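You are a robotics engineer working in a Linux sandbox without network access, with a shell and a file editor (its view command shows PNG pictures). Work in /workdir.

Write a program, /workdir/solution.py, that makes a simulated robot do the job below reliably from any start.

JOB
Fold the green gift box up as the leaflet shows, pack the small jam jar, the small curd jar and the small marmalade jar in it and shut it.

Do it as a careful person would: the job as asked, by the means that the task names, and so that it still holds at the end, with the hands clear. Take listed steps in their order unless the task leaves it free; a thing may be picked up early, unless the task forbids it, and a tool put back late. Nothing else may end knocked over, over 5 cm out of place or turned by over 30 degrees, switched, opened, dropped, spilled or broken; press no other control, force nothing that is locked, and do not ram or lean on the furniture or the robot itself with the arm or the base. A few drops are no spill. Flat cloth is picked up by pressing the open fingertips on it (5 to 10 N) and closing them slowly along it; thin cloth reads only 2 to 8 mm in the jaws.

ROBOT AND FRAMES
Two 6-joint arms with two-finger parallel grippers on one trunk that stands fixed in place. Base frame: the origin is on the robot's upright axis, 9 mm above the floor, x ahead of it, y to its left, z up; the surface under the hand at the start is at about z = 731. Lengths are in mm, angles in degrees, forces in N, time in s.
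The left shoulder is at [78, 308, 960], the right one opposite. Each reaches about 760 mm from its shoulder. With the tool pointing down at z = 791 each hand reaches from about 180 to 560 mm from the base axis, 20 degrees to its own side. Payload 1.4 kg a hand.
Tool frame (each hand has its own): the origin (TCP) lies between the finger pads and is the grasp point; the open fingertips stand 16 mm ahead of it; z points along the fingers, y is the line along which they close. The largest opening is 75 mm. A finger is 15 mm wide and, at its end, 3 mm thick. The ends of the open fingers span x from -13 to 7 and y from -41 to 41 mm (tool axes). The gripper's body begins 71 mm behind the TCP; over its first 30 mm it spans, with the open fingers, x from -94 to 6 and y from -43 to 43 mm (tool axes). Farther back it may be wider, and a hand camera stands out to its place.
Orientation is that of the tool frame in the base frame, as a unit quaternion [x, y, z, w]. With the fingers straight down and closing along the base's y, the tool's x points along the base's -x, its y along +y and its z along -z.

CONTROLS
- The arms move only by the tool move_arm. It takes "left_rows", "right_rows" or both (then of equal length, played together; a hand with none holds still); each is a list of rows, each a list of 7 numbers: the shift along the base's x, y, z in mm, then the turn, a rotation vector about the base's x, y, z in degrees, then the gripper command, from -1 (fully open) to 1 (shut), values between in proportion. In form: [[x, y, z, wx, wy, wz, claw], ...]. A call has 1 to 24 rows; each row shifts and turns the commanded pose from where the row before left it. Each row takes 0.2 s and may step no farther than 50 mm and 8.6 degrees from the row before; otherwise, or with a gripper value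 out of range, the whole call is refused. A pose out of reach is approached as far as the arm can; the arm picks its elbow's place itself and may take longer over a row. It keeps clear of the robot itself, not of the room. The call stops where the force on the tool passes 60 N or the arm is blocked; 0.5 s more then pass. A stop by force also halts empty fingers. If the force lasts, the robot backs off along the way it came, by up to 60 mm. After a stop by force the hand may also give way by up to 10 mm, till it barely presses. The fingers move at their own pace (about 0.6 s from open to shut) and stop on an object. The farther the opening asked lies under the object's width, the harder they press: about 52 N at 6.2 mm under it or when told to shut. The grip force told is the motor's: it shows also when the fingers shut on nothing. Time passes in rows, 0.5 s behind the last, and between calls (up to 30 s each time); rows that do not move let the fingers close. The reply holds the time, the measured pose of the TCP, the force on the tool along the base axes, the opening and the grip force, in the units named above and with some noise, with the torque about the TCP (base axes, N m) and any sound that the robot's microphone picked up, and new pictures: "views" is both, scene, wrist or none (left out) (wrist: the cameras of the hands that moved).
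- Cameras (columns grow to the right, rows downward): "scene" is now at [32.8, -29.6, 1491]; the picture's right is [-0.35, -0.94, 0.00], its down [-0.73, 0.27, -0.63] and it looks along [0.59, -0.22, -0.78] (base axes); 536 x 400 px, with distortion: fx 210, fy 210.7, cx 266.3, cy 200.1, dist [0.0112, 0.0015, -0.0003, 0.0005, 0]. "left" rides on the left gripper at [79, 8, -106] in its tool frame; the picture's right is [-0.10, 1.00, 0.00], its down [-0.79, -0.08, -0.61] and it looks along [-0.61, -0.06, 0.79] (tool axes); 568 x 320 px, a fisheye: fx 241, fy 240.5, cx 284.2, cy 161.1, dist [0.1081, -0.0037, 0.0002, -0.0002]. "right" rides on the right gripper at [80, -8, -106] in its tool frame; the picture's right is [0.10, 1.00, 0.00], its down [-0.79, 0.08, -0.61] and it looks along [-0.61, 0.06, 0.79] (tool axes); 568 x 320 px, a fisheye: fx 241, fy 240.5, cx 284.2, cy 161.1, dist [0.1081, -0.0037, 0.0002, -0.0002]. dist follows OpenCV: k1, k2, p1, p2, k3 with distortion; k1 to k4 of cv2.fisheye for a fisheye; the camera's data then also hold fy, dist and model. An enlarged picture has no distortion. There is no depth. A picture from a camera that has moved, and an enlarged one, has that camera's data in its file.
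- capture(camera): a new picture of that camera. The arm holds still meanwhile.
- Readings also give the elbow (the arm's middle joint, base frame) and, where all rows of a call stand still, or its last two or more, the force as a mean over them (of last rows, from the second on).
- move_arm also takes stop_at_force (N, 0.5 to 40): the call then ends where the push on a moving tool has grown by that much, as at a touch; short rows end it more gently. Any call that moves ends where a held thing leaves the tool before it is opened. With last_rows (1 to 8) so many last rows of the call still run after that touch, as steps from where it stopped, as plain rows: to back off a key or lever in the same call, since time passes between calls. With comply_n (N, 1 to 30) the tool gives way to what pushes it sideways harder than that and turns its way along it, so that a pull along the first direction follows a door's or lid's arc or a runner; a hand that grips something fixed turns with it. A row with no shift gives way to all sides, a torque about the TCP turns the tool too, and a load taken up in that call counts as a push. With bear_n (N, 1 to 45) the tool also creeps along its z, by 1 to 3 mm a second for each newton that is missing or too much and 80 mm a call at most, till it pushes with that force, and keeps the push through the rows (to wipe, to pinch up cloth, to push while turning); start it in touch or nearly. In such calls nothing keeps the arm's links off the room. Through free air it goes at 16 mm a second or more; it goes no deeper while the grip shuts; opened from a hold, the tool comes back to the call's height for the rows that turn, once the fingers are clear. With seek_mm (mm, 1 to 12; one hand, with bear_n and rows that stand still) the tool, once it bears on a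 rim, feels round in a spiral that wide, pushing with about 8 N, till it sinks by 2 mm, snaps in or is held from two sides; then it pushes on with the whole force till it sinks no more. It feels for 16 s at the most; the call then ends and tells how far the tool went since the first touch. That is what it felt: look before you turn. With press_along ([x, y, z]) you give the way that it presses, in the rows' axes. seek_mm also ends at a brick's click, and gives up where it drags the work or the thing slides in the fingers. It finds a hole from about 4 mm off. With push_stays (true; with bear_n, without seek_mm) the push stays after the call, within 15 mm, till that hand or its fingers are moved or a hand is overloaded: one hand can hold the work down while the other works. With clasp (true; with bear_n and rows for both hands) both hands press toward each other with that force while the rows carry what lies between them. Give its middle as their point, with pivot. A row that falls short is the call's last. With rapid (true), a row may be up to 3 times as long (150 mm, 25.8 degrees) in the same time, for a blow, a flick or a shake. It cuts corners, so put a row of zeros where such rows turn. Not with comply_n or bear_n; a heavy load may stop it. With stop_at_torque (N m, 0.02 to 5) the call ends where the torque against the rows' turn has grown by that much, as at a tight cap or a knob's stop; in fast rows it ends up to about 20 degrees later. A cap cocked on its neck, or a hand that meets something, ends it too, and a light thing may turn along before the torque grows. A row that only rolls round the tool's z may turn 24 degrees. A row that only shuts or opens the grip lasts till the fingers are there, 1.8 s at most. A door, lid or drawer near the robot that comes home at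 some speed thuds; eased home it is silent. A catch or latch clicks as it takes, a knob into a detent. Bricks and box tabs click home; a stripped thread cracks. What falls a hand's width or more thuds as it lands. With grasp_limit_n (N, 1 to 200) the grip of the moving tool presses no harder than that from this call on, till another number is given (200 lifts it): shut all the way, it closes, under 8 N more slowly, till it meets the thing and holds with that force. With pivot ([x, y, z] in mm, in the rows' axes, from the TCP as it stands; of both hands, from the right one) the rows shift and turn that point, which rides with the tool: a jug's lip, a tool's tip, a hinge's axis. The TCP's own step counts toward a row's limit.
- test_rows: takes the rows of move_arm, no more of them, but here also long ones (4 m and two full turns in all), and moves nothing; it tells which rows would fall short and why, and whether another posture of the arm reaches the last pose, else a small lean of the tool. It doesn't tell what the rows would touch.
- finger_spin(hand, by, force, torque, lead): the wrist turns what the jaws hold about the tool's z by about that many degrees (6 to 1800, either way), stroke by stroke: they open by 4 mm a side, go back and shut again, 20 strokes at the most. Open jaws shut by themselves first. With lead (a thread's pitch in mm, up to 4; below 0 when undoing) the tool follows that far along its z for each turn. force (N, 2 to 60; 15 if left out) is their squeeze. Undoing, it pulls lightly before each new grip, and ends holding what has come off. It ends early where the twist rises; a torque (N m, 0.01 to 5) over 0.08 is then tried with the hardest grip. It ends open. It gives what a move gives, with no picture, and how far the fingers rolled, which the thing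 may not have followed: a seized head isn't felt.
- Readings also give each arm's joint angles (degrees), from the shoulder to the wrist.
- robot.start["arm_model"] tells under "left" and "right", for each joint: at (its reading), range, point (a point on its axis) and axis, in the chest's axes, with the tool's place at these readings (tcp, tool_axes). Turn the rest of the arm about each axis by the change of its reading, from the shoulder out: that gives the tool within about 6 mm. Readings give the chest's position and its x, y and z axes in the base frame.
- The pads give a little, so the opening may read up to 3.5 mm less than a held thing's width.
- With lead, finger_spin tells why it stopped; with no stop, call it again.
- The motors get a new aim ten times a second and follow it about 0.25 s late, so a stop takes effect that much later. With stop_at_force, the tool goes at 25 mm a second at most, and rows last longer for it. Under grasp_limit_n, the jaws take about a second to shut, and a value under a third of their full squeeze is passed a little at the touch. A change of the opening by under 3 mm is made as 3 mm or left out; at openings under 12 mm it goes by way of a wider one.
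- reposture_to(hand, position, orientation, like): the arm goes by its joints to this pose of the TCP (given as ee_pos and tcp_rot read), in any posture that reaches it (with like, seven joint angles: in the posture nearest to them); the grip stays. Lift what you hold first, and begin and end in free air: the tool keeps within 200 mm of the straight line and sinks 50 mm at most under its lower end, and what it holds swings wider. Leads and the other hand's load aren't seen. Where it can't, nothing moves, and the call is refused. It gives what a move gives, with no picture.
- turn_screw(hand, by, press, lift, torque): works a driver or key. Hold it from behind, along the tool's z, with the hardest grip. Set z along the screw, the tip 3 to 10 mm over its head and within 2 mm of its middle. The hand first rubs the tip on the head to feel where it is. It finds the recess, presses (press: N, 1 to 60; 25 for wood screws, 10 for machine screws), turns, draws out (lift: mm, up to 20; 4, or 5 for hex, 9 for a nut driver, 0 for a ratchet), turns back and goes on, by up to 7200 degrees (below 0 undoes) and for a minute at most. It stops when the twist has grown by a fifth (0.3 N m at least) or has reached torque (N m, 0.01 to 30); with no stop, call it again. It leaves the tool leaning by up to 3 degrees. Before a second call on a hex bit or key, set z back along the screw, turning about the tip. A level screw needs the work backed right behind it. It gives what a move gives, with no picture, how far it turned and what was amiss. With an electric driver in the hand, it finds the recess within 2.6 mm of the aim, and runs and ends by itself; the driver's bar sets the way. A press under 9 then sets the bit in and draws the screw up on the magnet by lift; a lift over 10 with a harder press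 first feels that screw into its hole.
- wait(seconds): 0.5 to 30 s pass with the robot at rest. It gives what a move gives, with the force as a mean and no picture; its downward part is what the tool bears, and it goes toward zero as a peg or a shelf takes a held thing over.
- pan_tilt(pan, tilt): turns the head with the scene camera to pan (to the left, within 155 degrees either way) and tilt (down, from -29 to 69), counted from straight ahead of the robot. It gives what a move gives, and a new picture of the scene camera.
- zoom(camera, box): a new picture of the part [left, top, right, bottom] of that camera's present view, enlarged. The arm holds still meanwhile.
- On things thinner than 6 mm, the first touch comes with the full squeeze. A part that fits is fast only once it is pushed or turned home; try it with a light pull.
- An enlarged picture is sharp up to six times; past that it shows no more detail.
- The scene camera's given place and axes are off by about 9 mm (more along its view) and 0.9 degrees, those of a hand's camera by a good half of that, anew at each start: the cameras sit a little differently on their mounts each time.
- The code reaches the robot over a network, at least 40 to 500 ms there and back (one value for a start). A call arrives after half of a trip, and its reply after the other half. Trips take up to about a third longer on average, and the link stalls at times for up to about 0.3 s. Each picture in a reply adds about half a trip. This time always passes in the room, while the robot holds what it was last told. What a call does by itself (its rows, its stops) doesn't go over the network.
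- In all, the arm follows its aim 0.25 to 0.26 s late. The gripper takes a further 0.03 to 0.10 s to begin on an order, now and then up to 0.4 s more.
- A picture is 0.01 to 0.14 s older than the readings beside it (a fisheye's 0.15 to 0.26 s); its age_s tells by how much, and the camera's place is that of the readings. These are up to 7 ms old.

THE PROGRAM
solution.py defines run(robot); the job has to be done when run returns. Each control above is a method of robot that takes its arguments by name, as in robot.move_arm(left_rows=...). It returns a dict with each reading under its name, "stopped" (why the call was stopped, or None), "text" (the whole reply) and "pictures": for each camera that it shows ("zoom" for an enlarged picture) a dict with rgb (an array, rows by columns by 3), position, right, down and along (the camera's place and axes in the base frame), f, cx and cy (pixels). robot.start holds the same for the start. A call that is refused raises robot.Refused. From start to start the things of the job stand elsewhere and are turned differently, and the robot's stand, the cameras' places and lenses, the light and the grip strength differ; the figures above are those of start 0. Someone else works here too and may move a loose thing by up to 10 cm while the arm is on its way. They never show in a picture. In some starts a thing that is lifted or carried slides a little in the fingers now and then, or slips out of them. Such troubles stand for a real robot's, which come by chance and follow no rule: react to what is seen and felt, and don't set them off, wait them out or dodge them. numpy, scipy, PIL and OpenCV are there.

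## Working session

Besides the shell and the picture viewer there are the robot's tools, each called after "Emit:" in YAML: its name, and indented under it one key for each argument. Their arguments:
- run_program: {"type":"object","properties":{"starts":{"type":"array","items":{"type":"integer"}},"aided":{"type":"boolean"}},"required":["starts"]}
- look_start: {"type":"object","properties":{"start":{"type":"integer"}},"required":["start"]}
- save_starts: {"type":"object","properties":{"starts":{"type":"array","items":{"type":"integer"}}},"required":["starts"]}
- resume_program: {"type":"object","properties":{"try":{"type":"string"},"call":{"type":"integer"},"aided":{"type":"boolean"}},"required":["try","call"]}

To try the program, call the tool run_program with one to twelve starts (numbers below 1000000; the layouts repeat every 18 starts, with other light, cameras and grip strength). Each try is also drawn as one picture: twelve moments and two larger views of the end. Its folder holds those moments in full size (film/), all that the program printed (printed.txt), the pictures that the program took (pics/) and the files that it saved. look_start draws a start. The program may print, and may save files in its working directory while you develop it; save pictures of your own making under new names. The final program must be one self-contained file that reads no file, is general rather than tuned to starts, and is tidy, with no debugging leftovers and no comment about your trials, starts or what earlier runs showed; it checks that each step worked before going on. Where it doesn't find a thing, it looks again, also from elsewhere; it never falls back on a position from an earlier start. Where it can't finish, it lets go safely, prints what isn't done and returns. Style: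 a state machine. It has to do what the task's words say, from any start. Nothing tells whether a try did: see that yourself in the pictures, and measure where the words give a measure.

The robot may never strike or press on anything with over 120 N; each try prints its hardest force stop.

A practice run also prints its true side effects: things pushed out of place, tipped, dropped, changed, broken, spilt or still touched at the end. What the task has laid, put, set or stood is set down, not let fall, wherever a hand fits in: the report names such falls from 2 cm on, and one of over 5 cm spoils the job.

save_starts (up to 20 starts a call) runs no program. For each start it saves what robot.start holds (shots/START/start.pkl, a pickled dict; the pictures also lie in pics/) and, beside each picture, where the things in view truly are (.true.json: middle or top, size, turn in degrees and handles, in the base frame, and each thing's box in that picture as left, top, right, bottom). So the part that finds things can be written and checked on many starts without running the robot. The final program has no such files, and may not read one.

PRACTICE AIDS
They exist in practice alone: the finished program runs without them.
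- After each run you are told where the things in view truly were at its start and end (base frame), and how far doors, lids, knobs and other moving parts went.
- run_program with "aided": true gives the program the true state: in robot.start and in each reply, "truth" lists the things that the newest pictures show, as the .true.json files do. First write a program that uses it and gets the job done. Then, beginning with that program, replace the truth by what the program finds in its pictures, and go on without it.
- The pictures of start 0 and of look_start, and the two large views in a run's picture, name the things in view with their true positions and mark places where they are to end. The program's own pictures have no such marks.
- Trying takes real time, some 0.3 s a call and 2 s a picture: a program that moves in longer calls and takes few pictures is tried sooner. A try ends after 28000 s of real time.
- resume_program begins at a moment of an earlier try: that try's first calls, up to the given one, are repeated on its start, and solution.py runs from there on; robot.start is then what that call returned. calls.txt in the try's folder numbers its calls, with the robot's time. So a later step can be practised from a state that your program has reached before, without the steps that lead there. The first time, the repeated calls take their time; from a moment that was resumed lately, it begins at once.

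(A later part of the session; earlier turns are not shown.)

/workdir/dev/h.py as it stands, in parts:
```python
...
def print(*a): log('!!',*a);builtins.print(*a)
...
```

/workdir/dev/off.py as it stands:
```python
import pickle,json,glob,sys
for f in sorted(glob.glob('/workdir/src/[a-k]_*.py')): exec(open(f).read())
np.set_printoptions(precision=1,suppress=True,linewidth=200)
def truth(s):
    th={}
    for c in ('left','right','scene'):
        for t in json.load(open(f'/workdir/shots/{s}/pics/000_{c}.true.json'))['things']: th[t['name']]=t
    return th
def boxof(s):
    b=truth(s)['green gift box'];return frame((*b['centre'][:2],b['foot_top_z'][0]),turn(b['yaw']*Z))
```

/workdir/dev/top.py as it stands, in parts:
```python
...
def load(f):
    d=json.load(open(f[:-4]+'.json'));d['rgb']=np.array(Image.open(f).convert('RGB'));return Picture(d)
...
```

```bash
cd /workdir && cat src/i_jars.py src/j_lid.py src/k_main.py dev/h.py
```

```text
# ---------------------------------------------------------------- jars

JAR_COUNT, JAR_GRIP = 3, 25
SLOTS = {"left": [(0, 9), (-49, -5), (49, -5)], "right": [(0, 9), (49, -5), (-49, -5)]}


def hand_for(point):
    return "left" if point[1] > 0 else "right"


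def in_box(rig, jar):
    return np.all(abs(carry(inverse(rig.box), jar.middle)[:2]) < (HALF_X, HALF_Y))


def jars_on_table(rig, table, count):
    """The middles of the jars that stand outside the box, seen from the head with the hands aside."""
    rig.travel({hand: aside(rig, hand) for hand in HANDS})
    jars = []

    def add(picture, camera):
        return distinct(jars + [jar for jar in find_jars(picture, camera, rig.box[2, 3])
                                if table.margin(jar.middle) > 0 and jar.middle[0] < 850 and not in_box(rig, jar)])

    for along in np.linspace(table.ends[0], table.ends[1] - 500, 3):
        picture = rig.close_up(carry(table.frame, list(itertools.product((0, 520), (along, along + 500), rig.box[2:3, 3]))))
        jars = add(picture, rig.head_camera(picture))
    for hand in HANDS:
        if len(jars) < count:
            jars = add(rig.picture(hand), rig.hand_camera(hand))
    require(len(jars) >= count, "a jar isn't in view")
    return [jar.middle for jar in jars[:count]]


def grasp_comfort(table, hand, pose, others):
    """How far a hand that is round a jar stays from its limits, the leaflet and the other jars."""
    fingers = carry(pose, list(itertools.product((6, -25), (-42, 42), (0,))) + [(6, 0, -25), (-50, 0, -45)])
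    gaps = [np.linalg.norm(fingers - other, axis=1).min() - 30 for other in others]
    return min(comfort(hand, pose), comfort(hand, up(pose, 60)),
               table.leaflet_gap(carry(pose, HAND_CORNERS)).min() - 5, *gaps)


def jar_grasp(table, hand, middle, others, lean):
    """The grasp, in the base frame, whose lean is nearest to the given one."""
    ways = sorted(itertools.product(range(-45, 66, 5), range(-90, 91, 30)),
                  key=lambda way: abs(way[0] - lean) + abs(way[1]) / 2)
    return max((leaning(hand, middle, *way) @ frame(3 * X) for way in ways),
               key=lambda pose: min(grasp_comfort(table, hand, pose, others), 12))


def take_jar(rig, table, middle, others, lean):
    """Grips the jar that was seen at middle. Returns the hand, its pose in the base frame and the jar's middle."""
    hand = hand_for(middle)
    for _ in range(4):
        pose = jar_grasp(table, hand, middle, others, lean)
        rig.travel({hand: Goal(inverse(rig.box) @ up(pose, 60), FULL_OPENING)}, grasp_limit_n=200)
        jars = [jar for jar in find_jars(rig.picture(hand), rig.hand_camera(hand), rig.box[2, 3])
                if all(np.linalg.norm(jar.middle - other) > 30 for other in others) and not in_box(rig, jar)]
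        require(jars, "the jar has gone")
        before, middle = middle, min(jars, key=lambda jar: np.linalg.norm(jar.middle - middle)).middle
        require(np.linalg.norm(middle - before) < 130, "the jar has gone")
        if np.linalg.norm(middle - before) < 12:
            break
    pose = shifted(pose, *(middle - before))
    rig.go(hand, inverse(rig.box) @ up(pose, 35))
    rig.settle(hand, tolerance=2)
    rig.go(hand, inverse(rig.box) @ pose, speed=80)
    require(abs(rig.lag(hand)[2]) < 8, "the fingers have met something")
    rig.go(hand, Goal(inverse(rig.box) @ pose, 0), grasp_limit_n=JAR_GRIP, rest=5)
    require_jar(rig, hand)
    return hand, pose, middle


def require_jar(rig, hand):
    require(34 < rig.width(hand) < 48, f"the {hand} hand holds no jar")


def set_down(rig, hand, pose):
    rig.go(hand, Goal(pose, push=-2 * Z), speed=50)
    require_jar(rig, hand)
    rig.go(hand, Goal(pose, 53), None, None, up(pose, 90), grasp_limit_n=200)


def parking_pose(table, area, hand, pose, middle, others):
    """Where the hand that grips a jar should take it, and where the jar then stands."""
    spots = at_height(GRID[::4, ::4].reshape(-1, 2), middle[2])
    spots = spots[(table.margin(spots) > 70) & (table.leaflet_gap(spots) > 70) & (spots[:, 0] > 300)]
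    for spot in sorted(spots, key=lambda spot: np.linalg.norm(spot - middle)):
        if hand_for(spot) == hand and is_parked(area, spot, 65) and all(np.linalg.norm(spot - other) > 100 for other in others):
            swing = outward(hand, spot)[0] - outward(hand, middle)[0]
            there = about(spot, swing * Z) @ shifted(pose, *(spot - middle))
            if min(grasp_comfort(table, hand, between(pose, there, share), []) for share in (0.3, 0.6, 1)) > 0:
                return there, spot
    raise Trouble("there is no room for a jar")


def is_parked(area, middle, gap=35):
    return needed_lean(hand_for(middle), middle) < 25 and gap_to(area, middle) > gap


def clear_jars(job):
    """Stands the jars outside the area that the folding needs."""
    rig, table = job.rig, job.table
    area = work_area(table, rig.box, job.plan)
    for _ in range(JAR_COUNT):
        jars = sorted(jars_on_table(rig, table, JAR_COUNT), key=lambda middle: -abs(middle[1]))
        in_the_way = [index for index, middle in enumerate(jars) if not is_parked(area, middle)]
        if not in_the_way:
            return
        for index in in_the_way:
            others = jars[:index] + jars[index + 1:]
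            hand, pose, middle = take_jar(rig, table, jars[index], others, 5)
            there, jars[index] = parking_pose(table, area, hand, pose, middle, others)
            way = [between(pose, there, share) for share in np.linspace(0, 1, 12)]
            crossing = any(np.linalg.norm(step[:3, 3] - other) < 80 for step in way for other in others)
            rig.go(hand, *[inverse(rig.box) @ up(step, 55 if crossing else 16) for step in (pose, there)])
            set_down(rig, hand, inverse(rig.box) @ there)
    raise Trouble("a jar is still in the way")


def pack_jars(job):
    rig, table = job.rig, job.table
    while len(job.filled) < JAR_COUNT:
        jars = jars_on_table(rig, table, JAR_COUNT - len(job.filled))
        hands = [hand_for(middle) for middle in jars]
        middle, *others = sorted(jars, key=lambda middle: (-hands.count(hand_for(middle)), abs(middle[1])))
        hand, pose, middle = take_jar(rig, table, middle, others, 15)
        slot = next(slot for slot in SLOTS[hand] if slot not in job.filled)
        pose, middle = inverse(rig.box) @ pose, carry(inverse(rig.box), middle)
        side = 1 if hand == "right" else -1
        closing = math.degrees(math.atan2(pose[1, 1], pose[0, 1]))
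        inside = frame((*slot, BOARD + JAR_HEIGHT / 2), turn((-90 * side - closing) * Z)) @ shifted(pose, *-middle)
        halfway = frame((220 * side, -10, 115), between(pose, inside, 0.6)[:3, :3])
        rig.go(hand, up(pose, 60), halfway, up(inside, 85))
        require_jar(rig, hand)
        rig.look(hand)
        rig.go(hand, up(inside, 72))
        rig.settle(hand)
        set_down(rig, hand, inside)
        job.filled.append(slot)
        rig.go(hand, beside(hand))


# ---------------------------------------------------------------- leaflet step 6: wings and flap

def lid_frames(lid, **folds):
    return panel_frames({"back": 89, "lid": lid, **{name.replace("_", " "): angle for name, angle in folds.items()}})


def fold_wings(job):
    """Both wings are pinched; each is folded in turn while the other steadies the lid."""
    rig = job.rig

    def grip(hand, angle, skew=0, back=0):
        T = lid_frames(rig.folds["lid"], right_wing=angle)["right wing"] @ about(vec(WING_X + 38, 0, 1.5), -skew * Y)
        return sided(hand, backed(T @ pointing((WING_X + 24, LID_Y + 58, 1.5), vec(cos(25), sin(25), 0), X), back))

    def reach(hand, back=0):
        angle = rig.folds[f"{hand} wing"]
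        return grip(hand, angle, max(0, 35 - angle), back)

    rig.travel({hand: beside(hand) for hand in HANDS})
    rig.move({hand: [Goal(reach(hand, 65), 56)] for hand in HANDS})
    for hand in HANDS:
        rig.look(hand, "lid", doubt=4)
    rig.move({hand: [reach(hand), Goal(grip(hand, 35), 0)] for hand in HANDS}, speed=100, rest=3)
    turns = {"left": (60, 85, 112, 112, 85, 58, 55, 55, 58), "right": (35, 35, 35, 35, 60, 85, 112, 112, 85)}
    for hand in HANDS:
        require_card(rig, hand)
    rig.move({hand: [Goal(grip(hand, angle), push=-2 * Z) for angle in turns[hand]] for hand in HANDS}, speed=100)
    rig.move({hand: [grip(hand, 57), Goal(grip(hand, 55), 36), None, grip(hand, 55, back=75)] for hand in HANDS},
             speed=100)
    rig.folds.update({f"{hand} wing": 55 for hand in HANDS})
    rig.expect_box(6, 2)
    for hand in HANDS:
        rig.look(hand, "lid", f"{hand} wing")
        require_fold(rig, f"{hand} wing", 35, 95)


def fold_flap(job):
    """The flap is folded far over, and the lid pulled upright by it."""
    rig, hand, other = job.rig, "right", "left"

    def grip(lid, angle, skew=0, back=0):
        T = lid_frames(lid, flap=angle)["flap"] @ about(vec(0, END_Y - 12, 1.5), skew * X)
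        return backed(T @ pointing((40, END_Y - 24, 1.5), vec(sin(42), cos(42), 0), X), back)

    rig.travel({side: beside(side) for side in HANDS})
    press(rig, other, sided(other, hand_pose((87, -14, 66), 25, (18, -12))), 18)
    lid, flap = rig.folds["lid"], rig.folds["flap"]
    skew = 30 - lid - flap
    rig.go(hand, Goal(grip(lid, flap, skew + 25, 110), 50), grip(lid, flap, skew, 60))
    rig.look(hand, "lid", "flap", doubt=4)
    lid, flap = rig.folds["lid"], rig.folds["flap"]
    rig.go(hand, grip(lid, flap, skew), Goal(grip(lid - 10, flap + skew + 10), 0), speed=100, rest=3)
    require_card(rig, hand)
    rig.go(hand, grip(-52, 100), grip(-60, 128), speed=100, rest=1)
    rig.go(hand, *[grip(*step) for step in ((-52, 100), (-35, 68), (-10, 64), (16, 58), (2, 62))],
           Goal(grip(2, 62), 36), None, grip(2, 62, 0, 40), up(grip(2, 62, -15, 40), 35), speed=100)
    rig.folds.update(lid=-8, flap=65)
    lift_off(rig, other, 60)
    rig.move({side: [beside(side)] for side in HANDS})
    rig.look(hand, "lid", "flap", doubt=6)
    require_fold(rig, "flap", 45, 100)


# ---------------------------------------------------------------- leaflet step 7: the lid

def lid_corner(hand, lid, lean, x, gap, span, closing=0.0, inward=0.0, rise=33):
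    """One finger behind the lid, the other on the outside of its wing."""
    T, tip = lid_frames(lid)["lid"], vec(x, LID_Y + 66, -3 - gap)
    pose = T @ about(tip, lean * Y) @ pointing(tip + span / 2 * Z, vec(cos(rise), sin(rise), 0), Y)
    return sided(hand, Goal(pose, span, closing * (T[:3, 2] - Z) - inward * X))


def astride_flap(lid, flap, reach, closing=0.0, folding=0.0, span=None):
    """One finger on the lid, the other on the flap or, with a span, level in front of it."""
    frames = lid_frames(lid, flap=flap)
    rear = carry(frames["lid"], (40, LID_Y + 60, -2))
    fore = rear - span * vec(0, cos(6), sin(6)) if span else carry(frames["flap"], (40, FLAP_Y + reach, -1))
    across = unit(fore - rear)
    wrist = vec(0.45, 0, 1) - across * across[2]
    return Goal(pointing((rear + fore) / 2, wrist, X), float(np.linalg.norm(fore - rear)),
                closing * frames["lid"][:3, 2] + folding * frames["flap"][:3, 2])


def enter_wings(rig):
    """Both hands fold the wings in and lower the lid till they are inside the box."""
    rig.travel({hand: beside(hand) for hand in HANDS})
    rig.move({hand: [Goal(up(lid_corner(hand, rig.folds["lid"], -2, 165, 8, 48).pose, 15), 46)] for hand in HANDS})
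    for hand in HANDS:
        rig.look(hand, "lid", f"{hand} wing", doubt=4)
    lid = rig.folds["lid"]
    steps = ((lid, 0, 125, 12, 46), (lid, 5, 68, 7, 46, 0, 2), (max(lid, 20), 10, 66, 0, 42, 1.2, 2),
             (42, 18, 62, 0, 40, 1.7, 1.5), (55, 35, 60, 0, 50, 1.7, 0, 32), (70, 50, 58, 0, 62, 1.2, 0, 25))
    rig.move({hand: [lid_corner(hand, *step) for step in steps] for hand in HANDS}, speed=80, rest=1)
    rig.folds.update({f"{hand} wing": 88 for hand in HANDS}, lid=60)
    rig.expect_box(8, 2, rig.box @ frame(-8 * Y))
    for hand in HANDS:
        rig.look(hand, "lid", doubt=6)
    require_fold(rig, "lid", 42, 80)


def leave_lid(rig, hand):
    pose = rig.pose(hand)
    rig.go(hand, up(pose, 10), shifted(pose, 80 if hand == "right" else -80, 15, 45), beside(hand))
    rig.expect_box(4, 2)
    rig.look(hand, "lid", "flap")


def shut_lid(job):
    """The lid would spring open again, so the hands take turns at holding it till the flap is tucked in."""
    rig, hand, other = job.rig, "right", "left"
    enter_wings(rig)
    leave_lid(rig, hand)
    above = astride_flap(rig.folds["lid"], rig.folds["flap"], 30)
    rig.go(hand, above._replace(pose=backed(above.pose, 45)))
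    rig.look(hand, "lid", "flap", doubt=3)
    rig.go(hand, astride_flap(rig.folds["lid"], rig.folds["flap"], 30), astride_flap(54, 78, 32, 2, 1), speed=80)
    rig.folds.update(lid=52, flap=76)
    leave_lid(rig, other)
    press(rig, other, sided(other, hand_pose((90, -10, 66), 70, (20, -8))), 16)
    for step in ((50, 100, 36, 2, 3), (50, 124, 38, 3, 5), (64, 118, 38, 4, 5), (76, 100, 0, 4, 0, 55),
                 (90, 90, 0, 4, 0, 55), (91, 90, 0, 14, 0, 55)):
        rig.go(hand, astride_flap(*step), speed=60, rest=2)
    rig.go(hand, Goal(rig.pose(hand), 65))
    for side in (hand, other):
        lift_off(rig, side, 80)
    rig.move({side: [beside(side)] for side in HANDS})
    rig.folds.update(lid=90, flap=90)
    for side in HANDS:
        rig.look(side, "lid", otherwise=[{"lid": lid, "flap": 70} for lid in (30, 55)])
    require_fold(rig, "lid", 82, 100)


# ---------------------------------------------------------------- the state machine

def survey(job):
    """Finds the blank and the table, and chooses where to fold."""
    rig = job.rig
    pan = (0, 25, -25)[job.failures[State.SURVEY] % 3]
    rig.overview = rig.picture("scene", "pan_tilt", pan=pan, tilt=58)
    rig.expect_box(0, 0, frame(450 * X))
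    find_box_again(rig)
    for hand in HANDS:
        rig.look(hand)
    picture = rig.picture("scene")
    job.table = Table(picture, rig.head_camera(picture), rig.box)
    job.plan = make_plan(job.table, rig.box)


def step_back(job):
    find_box_again(job.rig, "lid")
    require_fold(job.rig, "lid", 80, 100)


class State(Enum):
    SURVEY = "find the blank"
    CLEAR = "stand the jars aside"
    PLACE = "slide the blank within reach"
    FRONT_EDGE = "lift the front wall's edge"
    FLAP_EDGE = "lift the flap's edge"
    FRONT = "raise the front wall"
    BACK = "raise the back wall"
    TURN = "turn the box to the front"
    EARS = "fold the ears in"
    LEFT_SIDE = "roll the left side wall in"
    RIGHT_SIDE = "roll the right side wall in"
    PACK = "pack the jars"
    WINGS = "fold the lid's wings"
    FLAP = "fold the tuck flap"
    LID = "shut the lid"
    CHECK = "see that the lid stays shut"


ORDER = list(State)
ACTIONS = dict(zip(ORDER, (survey, clear_jars, place_blank, lift_front_edge, lift_flap_edge, raise_front, raise_back,
                           turn_box, fold_ears, fold_left_side, fold_right_side, pack_jars, fold_wings, fold_flap,
                           shut_lid, step_back)))
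TRIES = 4


class Job:
    """Runs the states in their order. A state that fails lets go, finds the box again and starts over."""

    def __init__(self, rig):
        self.rig = rig
        self.table = self.plan = None
        self.filled = []
        self.failures = Counter()

    def release(self):
        """Takes the load off both hands, opens them and draws them clear."""
        rig = self.rig
        for hand in HANDS:
            pose, opening = rig.pose(hand), min(FULL_OPENING, rig.width(hand) + 14)
            for goal in (pose, Goal(pose, opening), backed(pose, 50), up(backed(pose, 50), 70)):
                with contextlib.suppress(Trouble):
                    rig.go(hand, goal, speed=100, grasp_limit_n=200)

    def step(self, state):
        """Does the state's work and returns the next state, or None at the end."""
        try:
            if self.failures[state] and state is not State.SURVEY:
                find_box_again(self.rig)
            ACTIONS[state](self)
        except Trouble as trouble:
            print(f"Trying to {state.value}: {trouble}.")
            self.failures[state] += 1
            self.release()
            if self.failures[state] < TRIES:
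                return state
            print("Not done:", "; ".join(left.value for left in ORDER[ORDER.index(state):]))
            return None
        return None if state is ORDER[-1] else ORDER[ORDER.index(state) + 1]


def run(robot):
    job, state = Job(Rig(robot)), State.SURVEY
    while state:
        state = job.step(state)


import pickle, copy, os, sys, builtins, traceback, time
np.set_printoptions(precision=1,suppress=True,linewidth=200)
LOG=open('log.txt','w')
def log(*a): builtins.print(*a,file=LOG,flush=True)
def print(*a): log('!!',*a);builtins.print(*a)
def tname(n): return n.replace('green gift box','').strip().replace('wall top','top').replace(' wall','').replace('lid wing','wing').replace('tuck ','')
SHORT=lambda n:''.join(w[0] for w in n.split()) if ' ' in n else n
class Dev(Rig):
    def __init__(s,robot):
        s.n=0;s.T={};s.fresh={};Rig.__init__(s,robot);s.take(robot.start)
    def take(s,r):
        if r.get('truth'): s.fresh={tname(t['name']):t for t in r['truth']};s.T.update(s.fresh)
    def call(s,control,**a):
        s.n+=1;r=Rig.call(s,control,**a);s.take(r)
        odd=[l for l in r['text'].split('\n') if not l.startswith(('time_s','left_','right_','chest','head','left joints','right joints')) and control=='move_arm' and 'so far' not in l]
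        odd+=[l for l in r['text'].split('\n') if any(w in l for w in ('click','sound','heard','thud')) and l not in odd]
        if odd or r.get('stopped'): log('  !',s.n,' | '.join(odd)[:160] or r.get('stopped'))
        return r
    def force(s,h):
        q=joints_for(h,s.reading(h));return np.linalg.lstsq(tip_levers(h,q)[0]@s.box[:3,:3]/STIFFNESS[:,None],joints_for(h,s.aim[h])-q,rcond=None)[0]
    def who(s):
        f=sys._getframe(2)
        while f.f_code.co_name in('go','move','travel','settle'): f=f.f_back
        return f.f_code.co_name
    def move(s,paths,**a):
        try: Rig.move(s,paths,**a)
        finally: log(f'   {s.n} m {s.who()}',*[f"{h[0].upper()}{s.pose(h)[:3,3].round().astype(int)} lag{s.lag(h).round().astype(int)} F{s.force(h).round().astype(int)} w{s.width(h):.1f}" for h in paths if s.goal[h]])
    def state(s):
        b=s.T.get('')
        return '' if not b else f"box {b['centre'][0]:.0f} {b['centre'][1]:.0f} {b['yaw']:.0f}"+(f" t{b['tilt']} " if b.get('tilt') else ' ')+' '.join(f"{SHORT(k)}={t['now']:.0f}" for k,t in s.fresh.items() if abs(t.get('now',0))>1.5)
    def look(s,camera,*free,**a):
        k=len(LOOKS);who=s.who()
        try: f=Rig.look(s,camera,*free,**a)
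        except Trouble: log(f'  {s.n} LOST {who} #{k}',[L['out'][2:4] for L in LOOKS[k:]],s.state());raise
        b=s.T.get('');e=f"err{s.box[:2,3]-b['centre'][:2]} {wrap(heading(s.box)-b['yaw']):.1f}" if b else f'{s.box[:2,3].round()} {heading(s.box):.0f}'
        log(f'  {s.n} look {who} {camera[0]} #{k} {f.fitting}/{f.sought} {e}',*[f"{SHORT(k)}={s.folds[k]:.0f}"+(f"/{s.fresh[k]['now']:.0f}" if k in s.fresh else '') for k in s.folds if k in free or k in s.fresh and abs(s.fresh[k].get('now',0)-s.folds[k])>7])
        return f
LOOKS=[];_fit_box=fit_box
def fit_box(picture,camera,folds,free,prior):
    out=_fit_box(picture,camera,folds,free,prior)
    if not hasattr(picture,'small'): picture.small={**picture.__dict__,'rgb':np.clip(picture.rgb,0,255).astype(np.uint8)}
    LOOKS.append(dict(pic=picture.small,camera=camera,folds=dict(folds),free=list(free),prior=prior,out=tuple(out)));return out
def pack(job):
    d={k:v for k,v in job.rig.__dict__.items() if k not in('robot','reply')}
    d['estimate']=dict(d['estimate'].__dict__);d['overview']={**d['overview'].__dict__,'rgb':None};d['goal']={h:g and tuple(g) for h,g in d['goal'].items()}
    return copy.deepcopy((d,job.table and job.table.__dict__,job.plan and tuple(job.plan),job.filled))
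def obj(C,d): o=C.__new__(C);o.__dict__.update(d);return o
def unpack(robot,S):
    d,t,p,f=S;r=obj(Dev,d);r.estimate=obj(Estimate,d['estimate']);r.overview=obj(Picture,d['overview']);r.goal={h:g and Goal(*g) for h,g in d['goal'].items()}
    r.robot=robot;r.reply=robot.start;job=Job(r);job.table=obj(Table,t);job.plan=Plan(*p);job.filled=f;return job
def develop(robot,resume=None,until=None,most=99):
    if resume:
        name,S=pickle.load(open(f'/workdir/runs/{resume[0]}/states.pkl','rb'))[resume[1]];job,state=unpack(robot,S),State[name]
    else: job,state=Job(Dev(robot)),State.SURVEY
    states={};r=job.rig;t0=time.process_time();job.states=states
    try:
        while state and sum(job.failures.values())<most:
            states[r.n]=state.name,pack(job);log('STATE',r.n,state.name,r.state(),*[f"{k[6:9]}{[round(x) for x in t['centre']]}{t['tilt'] or ''}" for k,t in r.T.items() if 'jar' in k and state.name in('CLEAR','PLACE','PACK','WINGS')])
            if state.name=='CLEAR': log('  plan',job.plan.hand,*[f'{p[:2,3]} {heading(p):.0f}' for p in job.plan[1:]],'table',round(np.linalg.norm(job.table.frame[:3,3])),round(heading(job.table.frame)),np.round(job.table.ends),np.round(job.table.leaflet or 0))
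            if state.name==until: break
            state=job.step(state)
    except Exception: print(traceback.format_exc()[-600:])
    finally:
        pickle.dump(states,open('states.pkl','wb'));pickle.dump(LOOKS,open('looks.pkl','wb'));log('END',r.n,state,r.state(),f'cpu {time.process_time()-t0:.0f}')
    return job
```

```bash
cd /workdir && grep -n "left the tool" -r old/*.py old/src/*.py | head; grep -h "left the tool" -r runs/*/printed.txt runs/*/log.txt runs/*/calls.txt 2>/dev/null | cut -c1-260 | sort | uniq -c | sort -rn | head -12; ls runs | tail -5; cat old/h.py | head -60
```

```text
old/src/e_rig.py:191:                if "left the tool" in (reply["stopped"] or ""):
      1 <run_path>.Trouble: a move was stopped: stopped in row 3 (left hand): the held thing left the tool; the commanded pose is now the measured one
      1   ! 476 stopped in row 4 (right hand): the held thing left the tool; the commanded pose is now the measured one stopped in row 4 (right hand): the held thing left the tool; the commanded pose is now the measured one
      1   ! 321 stopped in row 3 (left hand): the held thing left the tool; the commanded pose is now the measured one stopped in row 3 (left hand): the held thing left the tool; the commanded pose is now the measured one
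      1   ! 316 stopped in row 2 (left hand): the held thing left the tool; the commanded pose is now the measured one stopped in row 2 (left hand): the held thing left the tool; the commanded pose is now the measured one
      1   ! 313 stopped in row 3 (left hand): the held thing left the tool; the commanded pose is now the measured one stopped in row 3 (left hand): the held thing left the tool; the commanded pose is now the measured one
      1   ! 309 stopped in row 3 (left hand): the held thing left the tool; the commanded pose is now the measured one stopped in row 3 (left hand): the held thing left the tool; the commanded pose is now the measured one
      1   ! 284 stopped in row 3 (left hand): the held thing left the tool; the commanded pose is now the measured one stopped in row 3 (left hand): the held thing left the tool; the commanded pose is now the measured one
082_start8
083_start10
084_start10
085_start10
086_start10

import pickle, copy, os
np.set_printoptions(precision=1,suppress=True,linewidth=200)
def tname(n):
    n=n.replace('green gift box','').strip().replace('wall top','top').replace(' wall','').replace('lid wing','wing').replace('tuck ','')
    return n
SHORT=lambda n:''.join(w[0] for w in n.split()) if ' ' in n else n
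class Dev(Rig):
    def __init__(s,robot,state=None):
        s.robot=robot;s.n=0;s.T={};s.states={};s.pics=[]
        if state:
            S=pickle.load(open('/workdir/runs/'+state[0]+'/states.pkl','rb'))
            s.goal=dict.fromkeys(HANDS);s.lead={h:np.zeros(6) for h in HANDS}
            s.n=state[1];s.__dict__.update(unpack(S[s.n]));s.reply=robot.start
            s.folds.setdefault('bottom',0.)
            if not hasattr(s,'wanted'): s.wanted={h:joints_for(h,s.aim[h]) for h in HANDS}
        else:
            Rig.__init__(s,robot);s.take(robot.start)
            T=s.T[''];s.estimate.values[:4]=[*T['centre'][:2],T['centre'][2]-1.5,T['yaw']];s.estimate.box_may_have_moved(1,.5);s.estimate.covariance[2,2]=1
    def take(s,r):
        s.fresh={tname(t['name']):t for t in r.get('truth',[])};s.T.update(s.fresh)
    def call(s,control,**a):
        r=Rig.call(s,control,**a);s.n+=1;s.take(r)
        odd=[l for l in r['text'].split('\n') if not l.startswith(('time_s','left_','right_','chest','head','left joints','right joints')) and control=='move_arm' and 'so far' not in l]
        odd+=[l for l in r['text'].split('\n') if any(w in l for w in ('click','sound','heard','thud')) and l not in odd]
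        if odd or r.get('stopped'): print('  !',s.n,r.get('stopped'),' | '.join(odd)[:220])
        return r
    def move(s,**a):
        for h in HANDS:
            if h in a:
                for st in (a[h] if isinstance(a[h],list) else [a[h]]):
                    P=st[0] if isinstance(st,tuple) else st
                    if P is not None and joint_margin(h,s.box@P)<1:
                        q=joints_for(h,s.box@P);raise RuntimeError(f'{h} margin {P[:3,3]} {q}')
        return Rig.move(s,**a)
    def mark(s,tag=''):
        s.states[s.n]=pack({k:v for k,v in s.__dict__.items() if k not in('robot','states','pics','reply','n')})
        pickle.dump(s.states,open('states.pkl','wb'));print('MARK',s.n,tag)
    def tfolds(s):
        for k,t in s.fresh.items():
            if 'now' in t: s.folds[k]=t['now']
    def rep(s,tag,*hands,cam=None):
        if cam: s.call('capture',camera=cam)
        b=s.T['']
        print(s.n,tag,*[f"{h[0].upper()}{s.pose(h)[:3,3]} F{s.force(h).round()} w{s.width(h):.0f}" for h in hands],'box',*[f'{x:.0f}' for x in b['centre']+[b['yaw']]],f"t{b['tilt']}" if b.get('tilt') else '',' '.join(f"{SHORT(k)}={t['now']:.0f}" for k,t in s.fresh.items() if abs(t.get('now',0))>0.9))
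def pack(d):
    d=dict(d);d['estimate']=dict(d['estimate'].__dict__);d['goal']={h:g and tuple(g) for h,g in d['goal'].items()};return copy.deepcopy(d)
def unpack(d):
    e=Estimate();e.__dict__.update(d['estimate']);w,V=np.linalg.eigh((e.covariance+e.covariance.T)/2);e.covariance=V*np.maximum(w,1e-3)@V.T;d['estimate']=e
    if 'goal' in d: d['goal']={h:g and Goal(*g) for h,g in d['goal'].items()}
    return d
def sync(r,*hands):
    for h in hands:
        r.aim[h]=r.reading(h)
def retruth(r,cam='scene'):
    r.call('capture',camera=cam);T=r.T[''];r.estimate.values[[0,1,3]]=[*T['centre'][:2],T['yaw']];r.estimate.box_may_have_moved(.6,.4)
def test(r,h,*Ps,world=True):
    rows=[];a=r.aim[h]@inverse(TIP)
    for P in Ps:
        b=(P if world else r.reading_for(h,P))@inverse(TIP);rows.append([*map(float,difference(b,a)),1.]);a=b
```

Emit:
run_program:
  starts: [4]
  aided: true

```text
start 4: the program ran to its end; ended at 87 s after 77 calls; force stops 0; side effects: none; picture: runs/088_start4/film.png
truly, at the start (base frame, mm): green gift box middle [460.0, -85.0, 741.0], turned -88.0 degrees; small jam jar middle [441.0, 240.0, 760.0], turned -112.0 degrees; green gift box inside top [464.0, -85.0, 743.0], turned -88.0 degrees; small curd jar middle [686.0, 21.0, 760.0], turned 138.0 degrees; small marmalade jar middle [667.0, -355.0, 760.0], turned 85.0 degrees; green gift box left front ear middle [376.0, 25.0, 741.0], turned to -0.0 degrees (shut 90.0, open 0.0); green gift box left inner wall middle [455.0, 109.0, 741.0], turned to -0.0 degrees (shut 90.0, open 0.0); green gift box left wall top middle [456.0, 75.0, 741.0], turned to -0.0 degrees (shut 90.0, open 0.0); green gift box left outer wall middle [457.0, 40.0, 741.0], turned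 to 0.0 degrees (shut 90.0, open 0.0); green gift box right front ear middle [382.0, -200.0, 741.0], turned to -0.0 degrees (shut 90.0, open 0.0); green gift box front wall middle [378.0, -87.0, 741.0], turned to 0.0 degrees (shut 90.0, open 0.0); green gift box right outer wall middle [464.0, -210.0, 741.0], turned to 0.0 degrees (shut 90.0, open 0.0); green gift box right wall top middle [465.0, -245.0, 741.0], turned to -0.0 degrees (shut 90.0, open 0.0); green gift box left back ear middle [539.0, 30.0, 741.0], turned to 0.0 degrees (shut 90.0, open 0.0); green gift box right inner wall middle [466.0, -279.0, 741.0], turned to -0.0 degrees (shut 90.0, open 0.0); green gift box right back ear middle [545.0, -195.0, 741.0], turned to 0.0 degrees (shut 90.0, open 0.0)
truly, at the end (base frame, mm): green gift box middle [460.0, -85.0, 741.0], turned -88.0 degrees; small jam jar middle [440.0, 231.0, 760.0], turned -111.0 degrees; green gift box inside top [464.0, -85.0, 743.0], turned -88.0 degrees; small curd jar middle [686.0, 21.0, 760.0], turned 138.0 degrees; small marmalade jar middle [581.0, -362.0, 760.0], turned 83.0 degrees; green gift box left inner wall middle [455.0, 109.0, 741.0], turned to -0.0 degrees (shut 90.0, open 0.0); green gift box left wall top middle [456.0, 75.0, 741.0], turned to -0.0 degrees (shut 90.0, open 0.0); green gift box left outer wall middle [457.0, 40.0, 741.0], turned to 0.0 degrees (shut 90.0, open 0.0); green gift box left front ear middle [376.0, 25.0, 741.0], turned to -0.0 degrees (shut 90.0, open 0.0); green gift box left back ear middle [539.0, 30.0, 741.0], turned to 0.0 degrees (shut 90.0, open 0.0); green gift box left lid wing middle [622.0, 24.0, 741.0], turned to 0.0 degrees (shut 90.0, open 0.0); green gift box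 front wall middle [378.0, -87.0, 741.0], turned to 0.0 degrees (shut 90.0, open 0.0); green gift box back wall middle [544.0, -83.0, 741.0], turned to -0.0 degrees (shut 90.0, open 0.0); green gift box lid middle [625.0, -81.0, 741.0], turned to -0.0 degrees (shut 90.0, open 0.0); green gift box right inner wall middle [466.0, -279.0, 741.0], turned to -0.0 degrees (shut 90.0, open 0.0); green gift box right front ear middle [382.0, -200.0, 741.0], turned to -0.0 degrees (shut 90.0, open 0.0)
truly, parts that move: green gift box left front ear turns from 90 (shut) to 0 (open) degrees: -0 at the start, -0 to -0 on the way, -0 at the end; green gift box left inner wall turns from 90 (shut) to 0 (open) degrees: -0 at the start, -0 to -0 on the way, -0 at the end; green gift box left wall top turns from 90 (shut) to 0 (open) degrees: -0 at the start, -0 to -0 on the way, -0 at the end; green gift box left outer wall turns from 90 (shut) to 0 (open) degrees: 0 at the start, 0 to 0 on the way, 0 at the end; green gift box right front ear turns from 90 (shut) to 0 (open) degrees: -0 at the start, -0 to -0 on the way, -0 at the end; green gift box front wall turns from 90 (shut) to 0 (open) degrees: 0 at the start, 0 to 0 on the way, 0 at the end; green gift box right outer wall turns from 90 (shut) to 0 (open) degrees: 0 at the start, 0 to 0 on the way, 0 at the end; green gift box right wall top turns from 90 (shut) to 0 (open) degrees: -0 at the start, -0 to -0 on the way, -0 at the end
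Trying to stand the jars aside: there is no room for a jar.
Trying to stand the jars aside: there is no room for a jar.
Trying to stand the jars aside: there is no room for a jar.
```

```bash
cd /workdir && cat runs/088_start4/log.txt | cut -c1-220; ls runs/088_start4/pics | head -40
```

```text
STATE 0 SURVEY box 460 -85 -88 
   2 m find_box_again L[-202  441  240] lag[ 2 -1  0] F[0 0 0] w75.2 R[-199 -443  242] lag[-1  3 -2] F[ 0  0 -1] w75.2
  4 look find_box_again s #0 541/582 err[-2.7  2.4] -0.8
  5 look survey l #1 236/239 err[-2.1 -0.3] -0.8
  6 look survey r #2 341/346 err[-3.9 -2. ] -1.0
STATE 7 CLEAR box 460 -85 -88  jam[441, 240, 760] cur[686, 21, 760] mar[667, -355, 760]
  plan left [400. -10.] -9 [420.   0.] -90 table 280 -4 [-695.  545.] [ 470. -291.  116.]
   8 m jars_on_table L[-530 -199  239] lag[-1  2  1] F[0 0 2] w75.2 R[ 351 -211  242] lag[-1 -1 -2] F[0 0 0] w75.2
   12 m take_jar R[272 198  77] lag[ 2 -1  1] F[ 0 -1  0] w75.2
   14 m take_jar R[262 191  78] lag[ 2 -1  0] F[0 0 0] w75.2
   16 m take_jar R[263 190  53] lag[1 0 1] F[ 0  0 -1] w75.2
   17 m take_jar R[263 189  18] lag[1 1 0] F[ 0  0 -1] w75.2
   18 m take_jar R[263 188  14] lag[1 2 5] F[0 0 0] w42.4
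   19 m clear_jars R[274  97  24] lag[ 1 10 10] F[0 0 3] w42.4
   20 m set_down R[274  98  14] lag[1 9 4] F[ 0  1 -4] w42.4
   21 m set_down R[275 106 108] lag[0 1 0] F[0 0 1] w53.2
   22 m take_jar L[-329  -11   81] lag[ 2 -1 -1] F[ 0  0 -1] w75.2
   24 m take_jar L[-328  -14   54] lag[4 1 0] F[ 0  0 -1] w75.2
   25 m take_jar L[-323  -14   54] lag[-1  1  0] F[ 0  0 -1] w75.2
   26 m take_jar L[-321  -15   19] lag[-3  2  0] F[ 0  0 -1] w75.2
   27 m take_jar L[-321  -17   17] lag[-3  3  3] F[0 0 0] w42.4
!! Trying to stand the jars aside: there is no room for a jar.
   28 m release L[-321  -17   17] lag[0 0 0] F[ 0  0 -2] w42.4
   29 m release L[-321  -18   16] lag[0 1 1] F[ 0  0 -1] w56.0
   30 m release L[-322  -21   66] lag[-1  0  1] F[0 0 2] w56.0
   31 m release L[-320  -21  137] lag[-2  0  0] F[0 0 1] w56.0
   32 m release R[275 105 107] lag[0 1 0] F[ 0 -1  1] w53.2
   33 m release R[275 105 109] lag[ 0  0 -1] F[0 0 1] w67.2
   34 m release R[272  80 150] lag[0 1 1] F[ 0 -1  1] w67.2
   35 m release R[270  82 223] lag[ 1 -1 -2] F[0 0 1] w67.2
STATE 35 CLEAR box 460 -85 -88  jam[441, 235, 760] cur[686, 21, 760] mar[581, -362, 760]
  plan left [400. -10.] -9 [420.   0.] -90 table 280 -4 [-695.  545.] [ 470. -291.  116.]
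   36 m find_box_again L[-531 -201  238] lag[1 4 2] F[1 0 2] w56.0 R[ 348 -213  240] lag[2 2 0] F[0 0 0] w67.2
  38 look find_box_again s #3 531/583 err[-3.7 -2.2] -1.0
   39 m jars_on_table L[-532 -199  238] lag[1 2 2] F[1 0 2] w56.0 R[ 347 -215  240] lag[2 3 0] F[0 0 0] w67.2
   43 m take_jar L[-319  -13   79] lag[-2  0  1] F[0 0 0] w75.2
   45 m take_jar L[-319  -15   53] lag[0 0 2] F[ 0  0 -1] w75.2
   46 m take_jar L[-319  -17   52] lag[0 2 3] F[0 0 1] w75.2
   47 m take_jar L[-319  -16   53] lag[0 1 2] F[0 0 2] w75.2
   48 m take_jar L[-319  -16   54] lag[0 1 1] F[0 0 2] w75.2
   49 m take_jar L[-320  -17   18] lag[1 2 2] F[0 0 0] w75.2
   50 m take_jar L[-320  -18   16] lag[1 3 4] F[0 0 0] w42.4
!! Trying to stand the jars aside: there is no room for a jar.
   51 m release L[-320  -18   16] lag[0 0 0] F[ 0  0 -1] w42.0
   52 m release L[-320  -18   15] lag[0 0 1] F[ 0  0 -1] w56.0
   53 m release L[-322  -22   64] lag[1 0 2] F[0 0 2] w56.0
   54 m release L[-321  -22  134] lag[0 0 1] F[0 0 2] w56.0
   55 m release R[ 347 -215  241] lag[ 0  1 -1] F[ 0  0 -1] w67.2
   56 m release R[ 347 -215  240] lag[0 1 0] F[0 0 0] w75.2
   57 m release R[ 347 -215  289] lag[1 1 1] F[0 0 1] w75.2
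   57 m release R[ 347 -215  289] lag[ 1  1 71] F[0 0 1] w75.2
STATE 57 CLEAR box 460 -85 -88  jam[440, 233, 760] cur[686, 21, 760] mar[581, -362, 760]
  plan left [400. -10.] -9 [420.   0.] -90 table 280 -4 [-695.  545.] [ 470. -291.  116.]
   58 m find_box_again L[-530 -198  239] lag[0 1 1] F[1 0 1] w56.0 R[ 349 -214  240] lag[1 1 0] F[0 0 0] w75.2
  60 look find_box_again s #4 529/583 err[-3.8 -2.2] -1.0
   61 m jars_on_table L[-531 -200  238] lag[0 2 2] F[1 0 2] w56.0 R[ 348 -213  240] lag[1 1 0] F[0 0 0] w75.2
   65 m take_jar L[-322  -14   78] lag[2 1 1] F[0 0 0] w75.2
   67 m take_jar L[-319  -17   52] lag[1 2 3] F[0 0 0] w75.2
   68 m take_jar L[-318  -15   53] lag[0 1 2] F[0 0 1] w75.2
   69 m take_jar L[-317  -15   18] lag[-1  0  2] F[ 0  0 -1] w75.2
   70 m take_jar L[-318  -16   16] lag[-1  1  4] F[0 0 0] w42.4
!! Trying to stand the jars aside: there is no room for a jar.
   71 m release L[-317  -16   16] lag[0 0 0] F[ 0  0 -1] w42.0
   72 m release L[-317  -18   14] lag[0 2 2] F[ 0  0 -1] w56.0
   73 m release L[-317  -20   64] lag[-2  0  2] F[0 0 2] w56.0
   74 m release L[-317  -20  134] lag[-1  0  2] F[0 0 2] w56.0
   75 m release R[ 348 -214  240] lag[0 0 0] F[ 0  0 -1] w75.2
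   76 m release R[ 348 -213  240] lag[0 0 0] F[0 0 0] w75.2
   77 m release R[ 349 -214  289] lag[-1  0  1] F[0 0 1] w75.2
   77 m release R[ 349 -214  289] lag[-1  0 71] F[0 0 1] w75.2
END 77 State.CLEAR box 460 -85 -88  cpu 6
000_left.json
000_left.png
000_right.json
000_right.png
000_scene.json
000_scene.png
001_scene.json
001_scene.png
003_scene.json
003_scene.png
004_zoom.json
004_zoom.png
005_left.json
005_left.png
006_right.json
006_right.png
007_scene.json
007_scene.png
009_zoom.json
009_zoom.png
010_zoom.json
010_zoom.png
011_zoom.json
011_zoom.png
014_right.json
014_right.png
016_right.json
016_right.png
026_left.json
026_left.png
043_scene.json
043_scene.png
044_zoom.json
044_zoom.png
046_zoom.json
046_zoom.png
047_zoom.json
047_zoom.png
048_zoom.json
048_zoom.png
```

View /workdir/runs/088_start4/film.png

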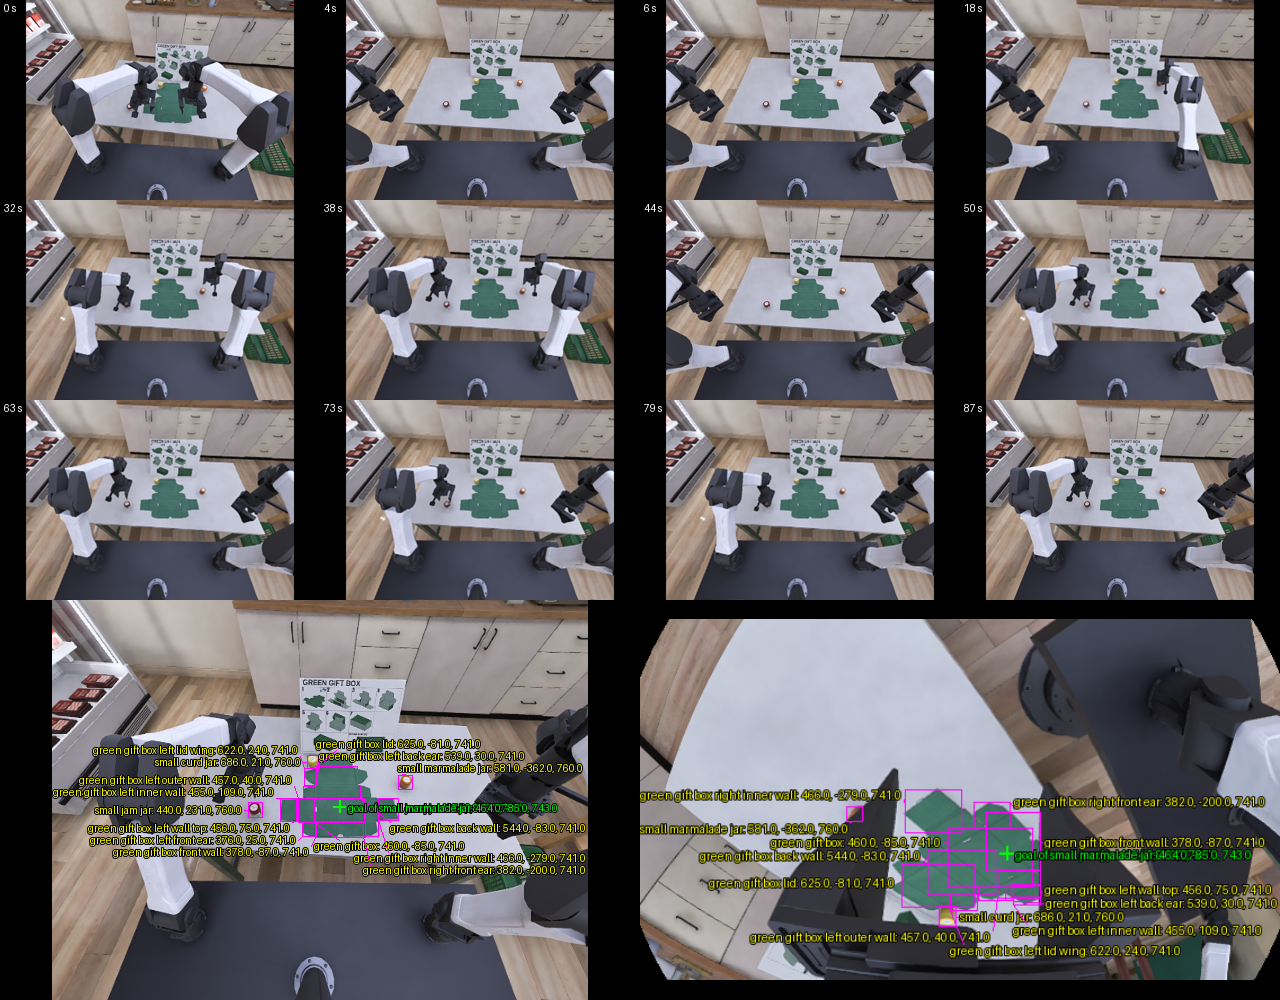

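```bash
cd /workdir && cat dev/t_find.py; cat dev/chk.py | head -80; python3 - <<'E'
import json
t=json.load(open('/workdir/shots/4/pics/000_scene.true.json'))
print(type(t)); 
for x in (t if isinstance(t,list) else t.get('things',t)): print(x) if 'box ' not in x['name'] else None
E
```

```text
exec(open('/workdir/dev/off.py').read())
import time
J=[];o=[]
for s in range(36):
    S=pickle.load(open(f'/workdir/shots/{s}/start.pkl','rb'));B=boxof(s)
    G={c:white_balance(Picture(d)) for c,d in S['pictures'].items()};card=card_greenness([Picture(d,G[c]) for c,d in S['pictures'].items()]);out=[f'{card:.2f}']
    for c in ('scene','left','right'):
        p=Picture(S['pictures'][c],G[c],card)
        if c=='scene':
            F=find_box(p,p.pose,{},frame((450,0,TABLE_GUESS)),500,180)
            out.append('none' if F is None else f'{np.linalg.norm((F-B)[:2,3]):.0f} {wrap(heading(F)-heading(B)):.0f}')
            T=Table(p,p.pose,B if F is None else F);out.append(f'T {np.linalg.norm(T.frame[:3,3]):.0f} {heading(T.frame):.0f}')
        else:
            R=frame(S[c+'_ee_pos'],Rotation.from_quat(S[c+'_tcp_rot']).as_matrix())@TIP
            out.append(f"{calibrate_mount(p,inverse(R)@p.pose,S[c+'_grip_width'])[1]:.2f}")
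            t0=time.time();jars=find_jars(p,p.pose,B[2,3]);dt=time.time()-t0
            for t in json.load(open(f'/workdir/shots/{s}/pics/000_{c}.true.json'))['things']:
                if 'jar' in t['name'] and 'box' in t and t['box'][1]>5:
                    l,tp,r,b=t['box'];near=[j for j in jars if np.linalg.norm(p.project(carry(inverse(p.pose),[j.middle]))[0]-((l+r)/2,(tp+b)/2))<6]
                    J.append((r-l,len(near),sum(j.upright for j in near)))
    o.append(f'{s} '+' '.join(out))
for a,b in zip(o,o[18:]): print(a,' | ',b)
J=np.array(J)
for lo,hi in ((15,22),(22,28),(28,34),(34,99)): k=J[(J[:,0]>=lo)&(J[:,0]<hi)];print(lo,len(k),k[:,1:].sum(0))
print(dt)
# offline clearance checks
exec(open('/workdir/dev/off.py').read())
def hand_parts(w,side=1):
    parts={}
    for nm,s in (('f+',1),('f-',-1)):
        p=[]
        for h in np.arange(0,87,3.):
            t=np.interp(h,[0,27,60,87],[2.7,7.4,21,22]);x0=max(-94,-6.2-0.92*h)
            for x in np.linspace(x0,6.3,max(2,int((6.3-x0)/5)+1)):
                tt=t if x>-12 else np.interp(x,[x0,-12],[max(2.7,t*.6),t])
                p+=[(x,s*w/2,-h),(x,s*(w/2+tt),-h)]
        parts[nm]=np.array(p)
    def box(a,b,st=7):
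        g=np.stack(np.meshgrid(*[np.linspace(i,j,int(abs(j-i)/st)+2) for i,j in zip(a,b)]),-1).reshape(-1,3)
        return g[(np.isclose(g,a)|np.isclose(g,b)).any(1)]
    parts['body']=box((-94,-44,-112),(7,44,-84))
    parts['wrist']=np.r_[box((-74,-30,-270),(-14,30,-110),9),box((-138,-28,-205),(-78,28,-130),9)]
    parts['cam']=np.r_[box((68,-8*side-15,-152),(106,-8*side+15,-113)),box((-14,-12,-138),(68,12,-124))]
    return parts
DM={}
for n,p in PANELS.items():
    m=np.ones((1400,1400),np.uint8);cv2.fillPoly(m,[np.round((np.array(p[3],float)+350)*2).astype(np.int32)],0)
    DM[n]=cv2.distanceTransform(m,cv2.DIST_L2,5)/2
def panel_dist(pts,folds):
    out={}
    for n,T in panel_frames(folds).items():
        q=carry(inverse(T),pts);i=np.clip(np.round((q[:,:2]+350)*2).astype(int),0,1399)
        out[n]=np.hypot(DM[n][i[:,1],i[:,0]],np.maximum(0,abs(q[:,2]-1.5)-1.5))
    return out
SH=lambda n:''.join(w[0] for w in n.split()) if ' ' in n else n
def check(tag,hand,P,w,folds={},other=None,boxes=((400,0,740,-90),),near=8):
    parts=hand_parts(w,1 if hand=='right' else -1);msg=[]
    for nm,p in parts.items():
        q=carry(P,p)
        if nm[0]!='f' and q[:,2].min()<near+4: msg.append(f'{nm}:table {q[:,2].min():.0f}')
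        for n,d in panel_dist(q,folds).items():
            if d.min()<near: msg.append(f'{nm}:{SH(n)} {d.min():.0f}'+(f'@{-p[d.argmin(),2]:.0f}' if nm[0]=='f' else ''))
    if other is not None:
        from scipy.spatial import cKDTree
        o=carry(other[0],np.concatenate(list(hand_parts(other[1],-1 if hand=='right' else 1).values())))
        msg.append(f'other {cKDTree(o).query(carry(P,np.concatenate(list(parts.values()))))[0].min():.0f}')
    ms=[]
    for b in boxes:
        W=frame(b[:3],turn(b[3]*Z))@P;ms.append(f'{joint_margin(hand,W):.0f}/{body_gap(W):.0f}')
    print(f'{tag:10s}',P[:3,3],'m',' '.join(ms),'|',', '.join(msg))
def body_gap(W):
    c=carry(W,[-20,0,-103]);h=(c[2]-850)/100;return c[0]-247+36.5*h+13*max(h,-1.4)**2
def mirror(P): return np.diag([-1.,1,1,1])@P@np.diag([1.,-1,1,1])
def padpose(tip,toe,lean,op,out):
    P=hand_pose(tip,toe,lean);s=np.sign(P[:3,1]@out)
    return P@frame((0,-s*op/2,0))
def places(tag,items,xs=(360,400,440,480),ys=(-100,-50,0,50,100),yaws=range(-210,31,15),z=740):
    """items: list of (hand,pose). prints per yaw the best (x,y) and its score"""
    out=[]
    for yaw in yaws:
        best=(-999,)
        for x in xs:
            for y in ys:
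                B=frame((x,y,z),turn(yaw*Z));sc=min(min(joint_margin(h,B@P),body_gap(B@P)-15) for h,P in items)
                if sc>best[0]: best=(sc,x,y)
        if best[0]>0: out.append(f'{yaw}:{best[0]:.0f}@{best[1]},{best[2]}')
    print(tag,' '.join(out))
def M(hand,P): return P if hand=='right' else mirror(P)
def pointing(tip,axis,camera):
    """hand at tip whose wrist lies along axis from it, camera side toward camera"""
    z=-unit(axis);x=unit(camera-z*(camera@z));return frame(tip,np.column_stack([x,np.cross(z,x),z]))
def scan(tag,hand,tip,w,folds,boxes,touch=(),toes=range(0,271,30),us=range(-20,71,10),vs=range(-40,21,10),n=4,other=None):
    parts=hand_parts(w,1 if hand=='right' else -1);p=np.concatenate(list(parts.values()))[::3];p=p[p[:,2]<-20];out=[]
    for toe in toes:
        for a in us:
            for b in vs:
                P=hand_pose(tip,toe,(a,b));Ws=[frame(B[:3],turn(B[3]*Z))@P for B in boxes]
                jm=min(joint_margin(hand,W) for W in Ws);gap=min(body_gap(W) for W in Ws)
                if jm<10 or gap<25: continue
                q=carry(P,p);d={k:v.min() for k,v in panel_dist(q,folds).items() if k not in touch};d['table']=q[:,2].min();k=min(d,key=d.get)
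                out.append((min(d[k],jm,gap-15),toe,a,b,k,d[k],jm,gap))
    for o in sorted(out,reverse=True)[:n]: print(tag,f'toe {o[1]} lean {o[2]},{o[3]} {o[4]} {o[5]:.0f} jm {o[6]:.0f} gap {o[7]:.0f}')
<class 'dict'>
{'name': 'green gift box', 'centre': [460.0, -85.0, 741.0], 'size': [186.0, 103.0, 3.0], 'yaw': -88.0, 'tilt': 0, 'foot_top_z': [740.0, 743.0], 'box': [269, 206, 318, 231]}
{'name': 'small jam jar', 'centre': [441.0, 240.0, 760.0], 'size': [43.0, 43.0, 40.0], 'yaw': -112.0, 'tilt': 0, 'foot_top_z': [740.0, 780.0], 'box': [201, 207, 214, 222]}
{'name': 'small curd jar', 'centre': [686.0, 21.0, 760.0], 'size': [43.0, 43.0, 40.0], 'yaw': 138.0, 'tilt': 0, 'foot_top_z': [740.0, 780.0], 'box': [264, 162, 274, 176]}
{'name': 'small marmalade jar', 'centre': [667.0, -355.0, 760.0], 'size': [43.0, 43.0, 40.0], 'yaw': 85.0, 'tilt': 0, 'foot_top_z': [740.0, 780.0], 'box': [350, 170, 363, 184]}
```

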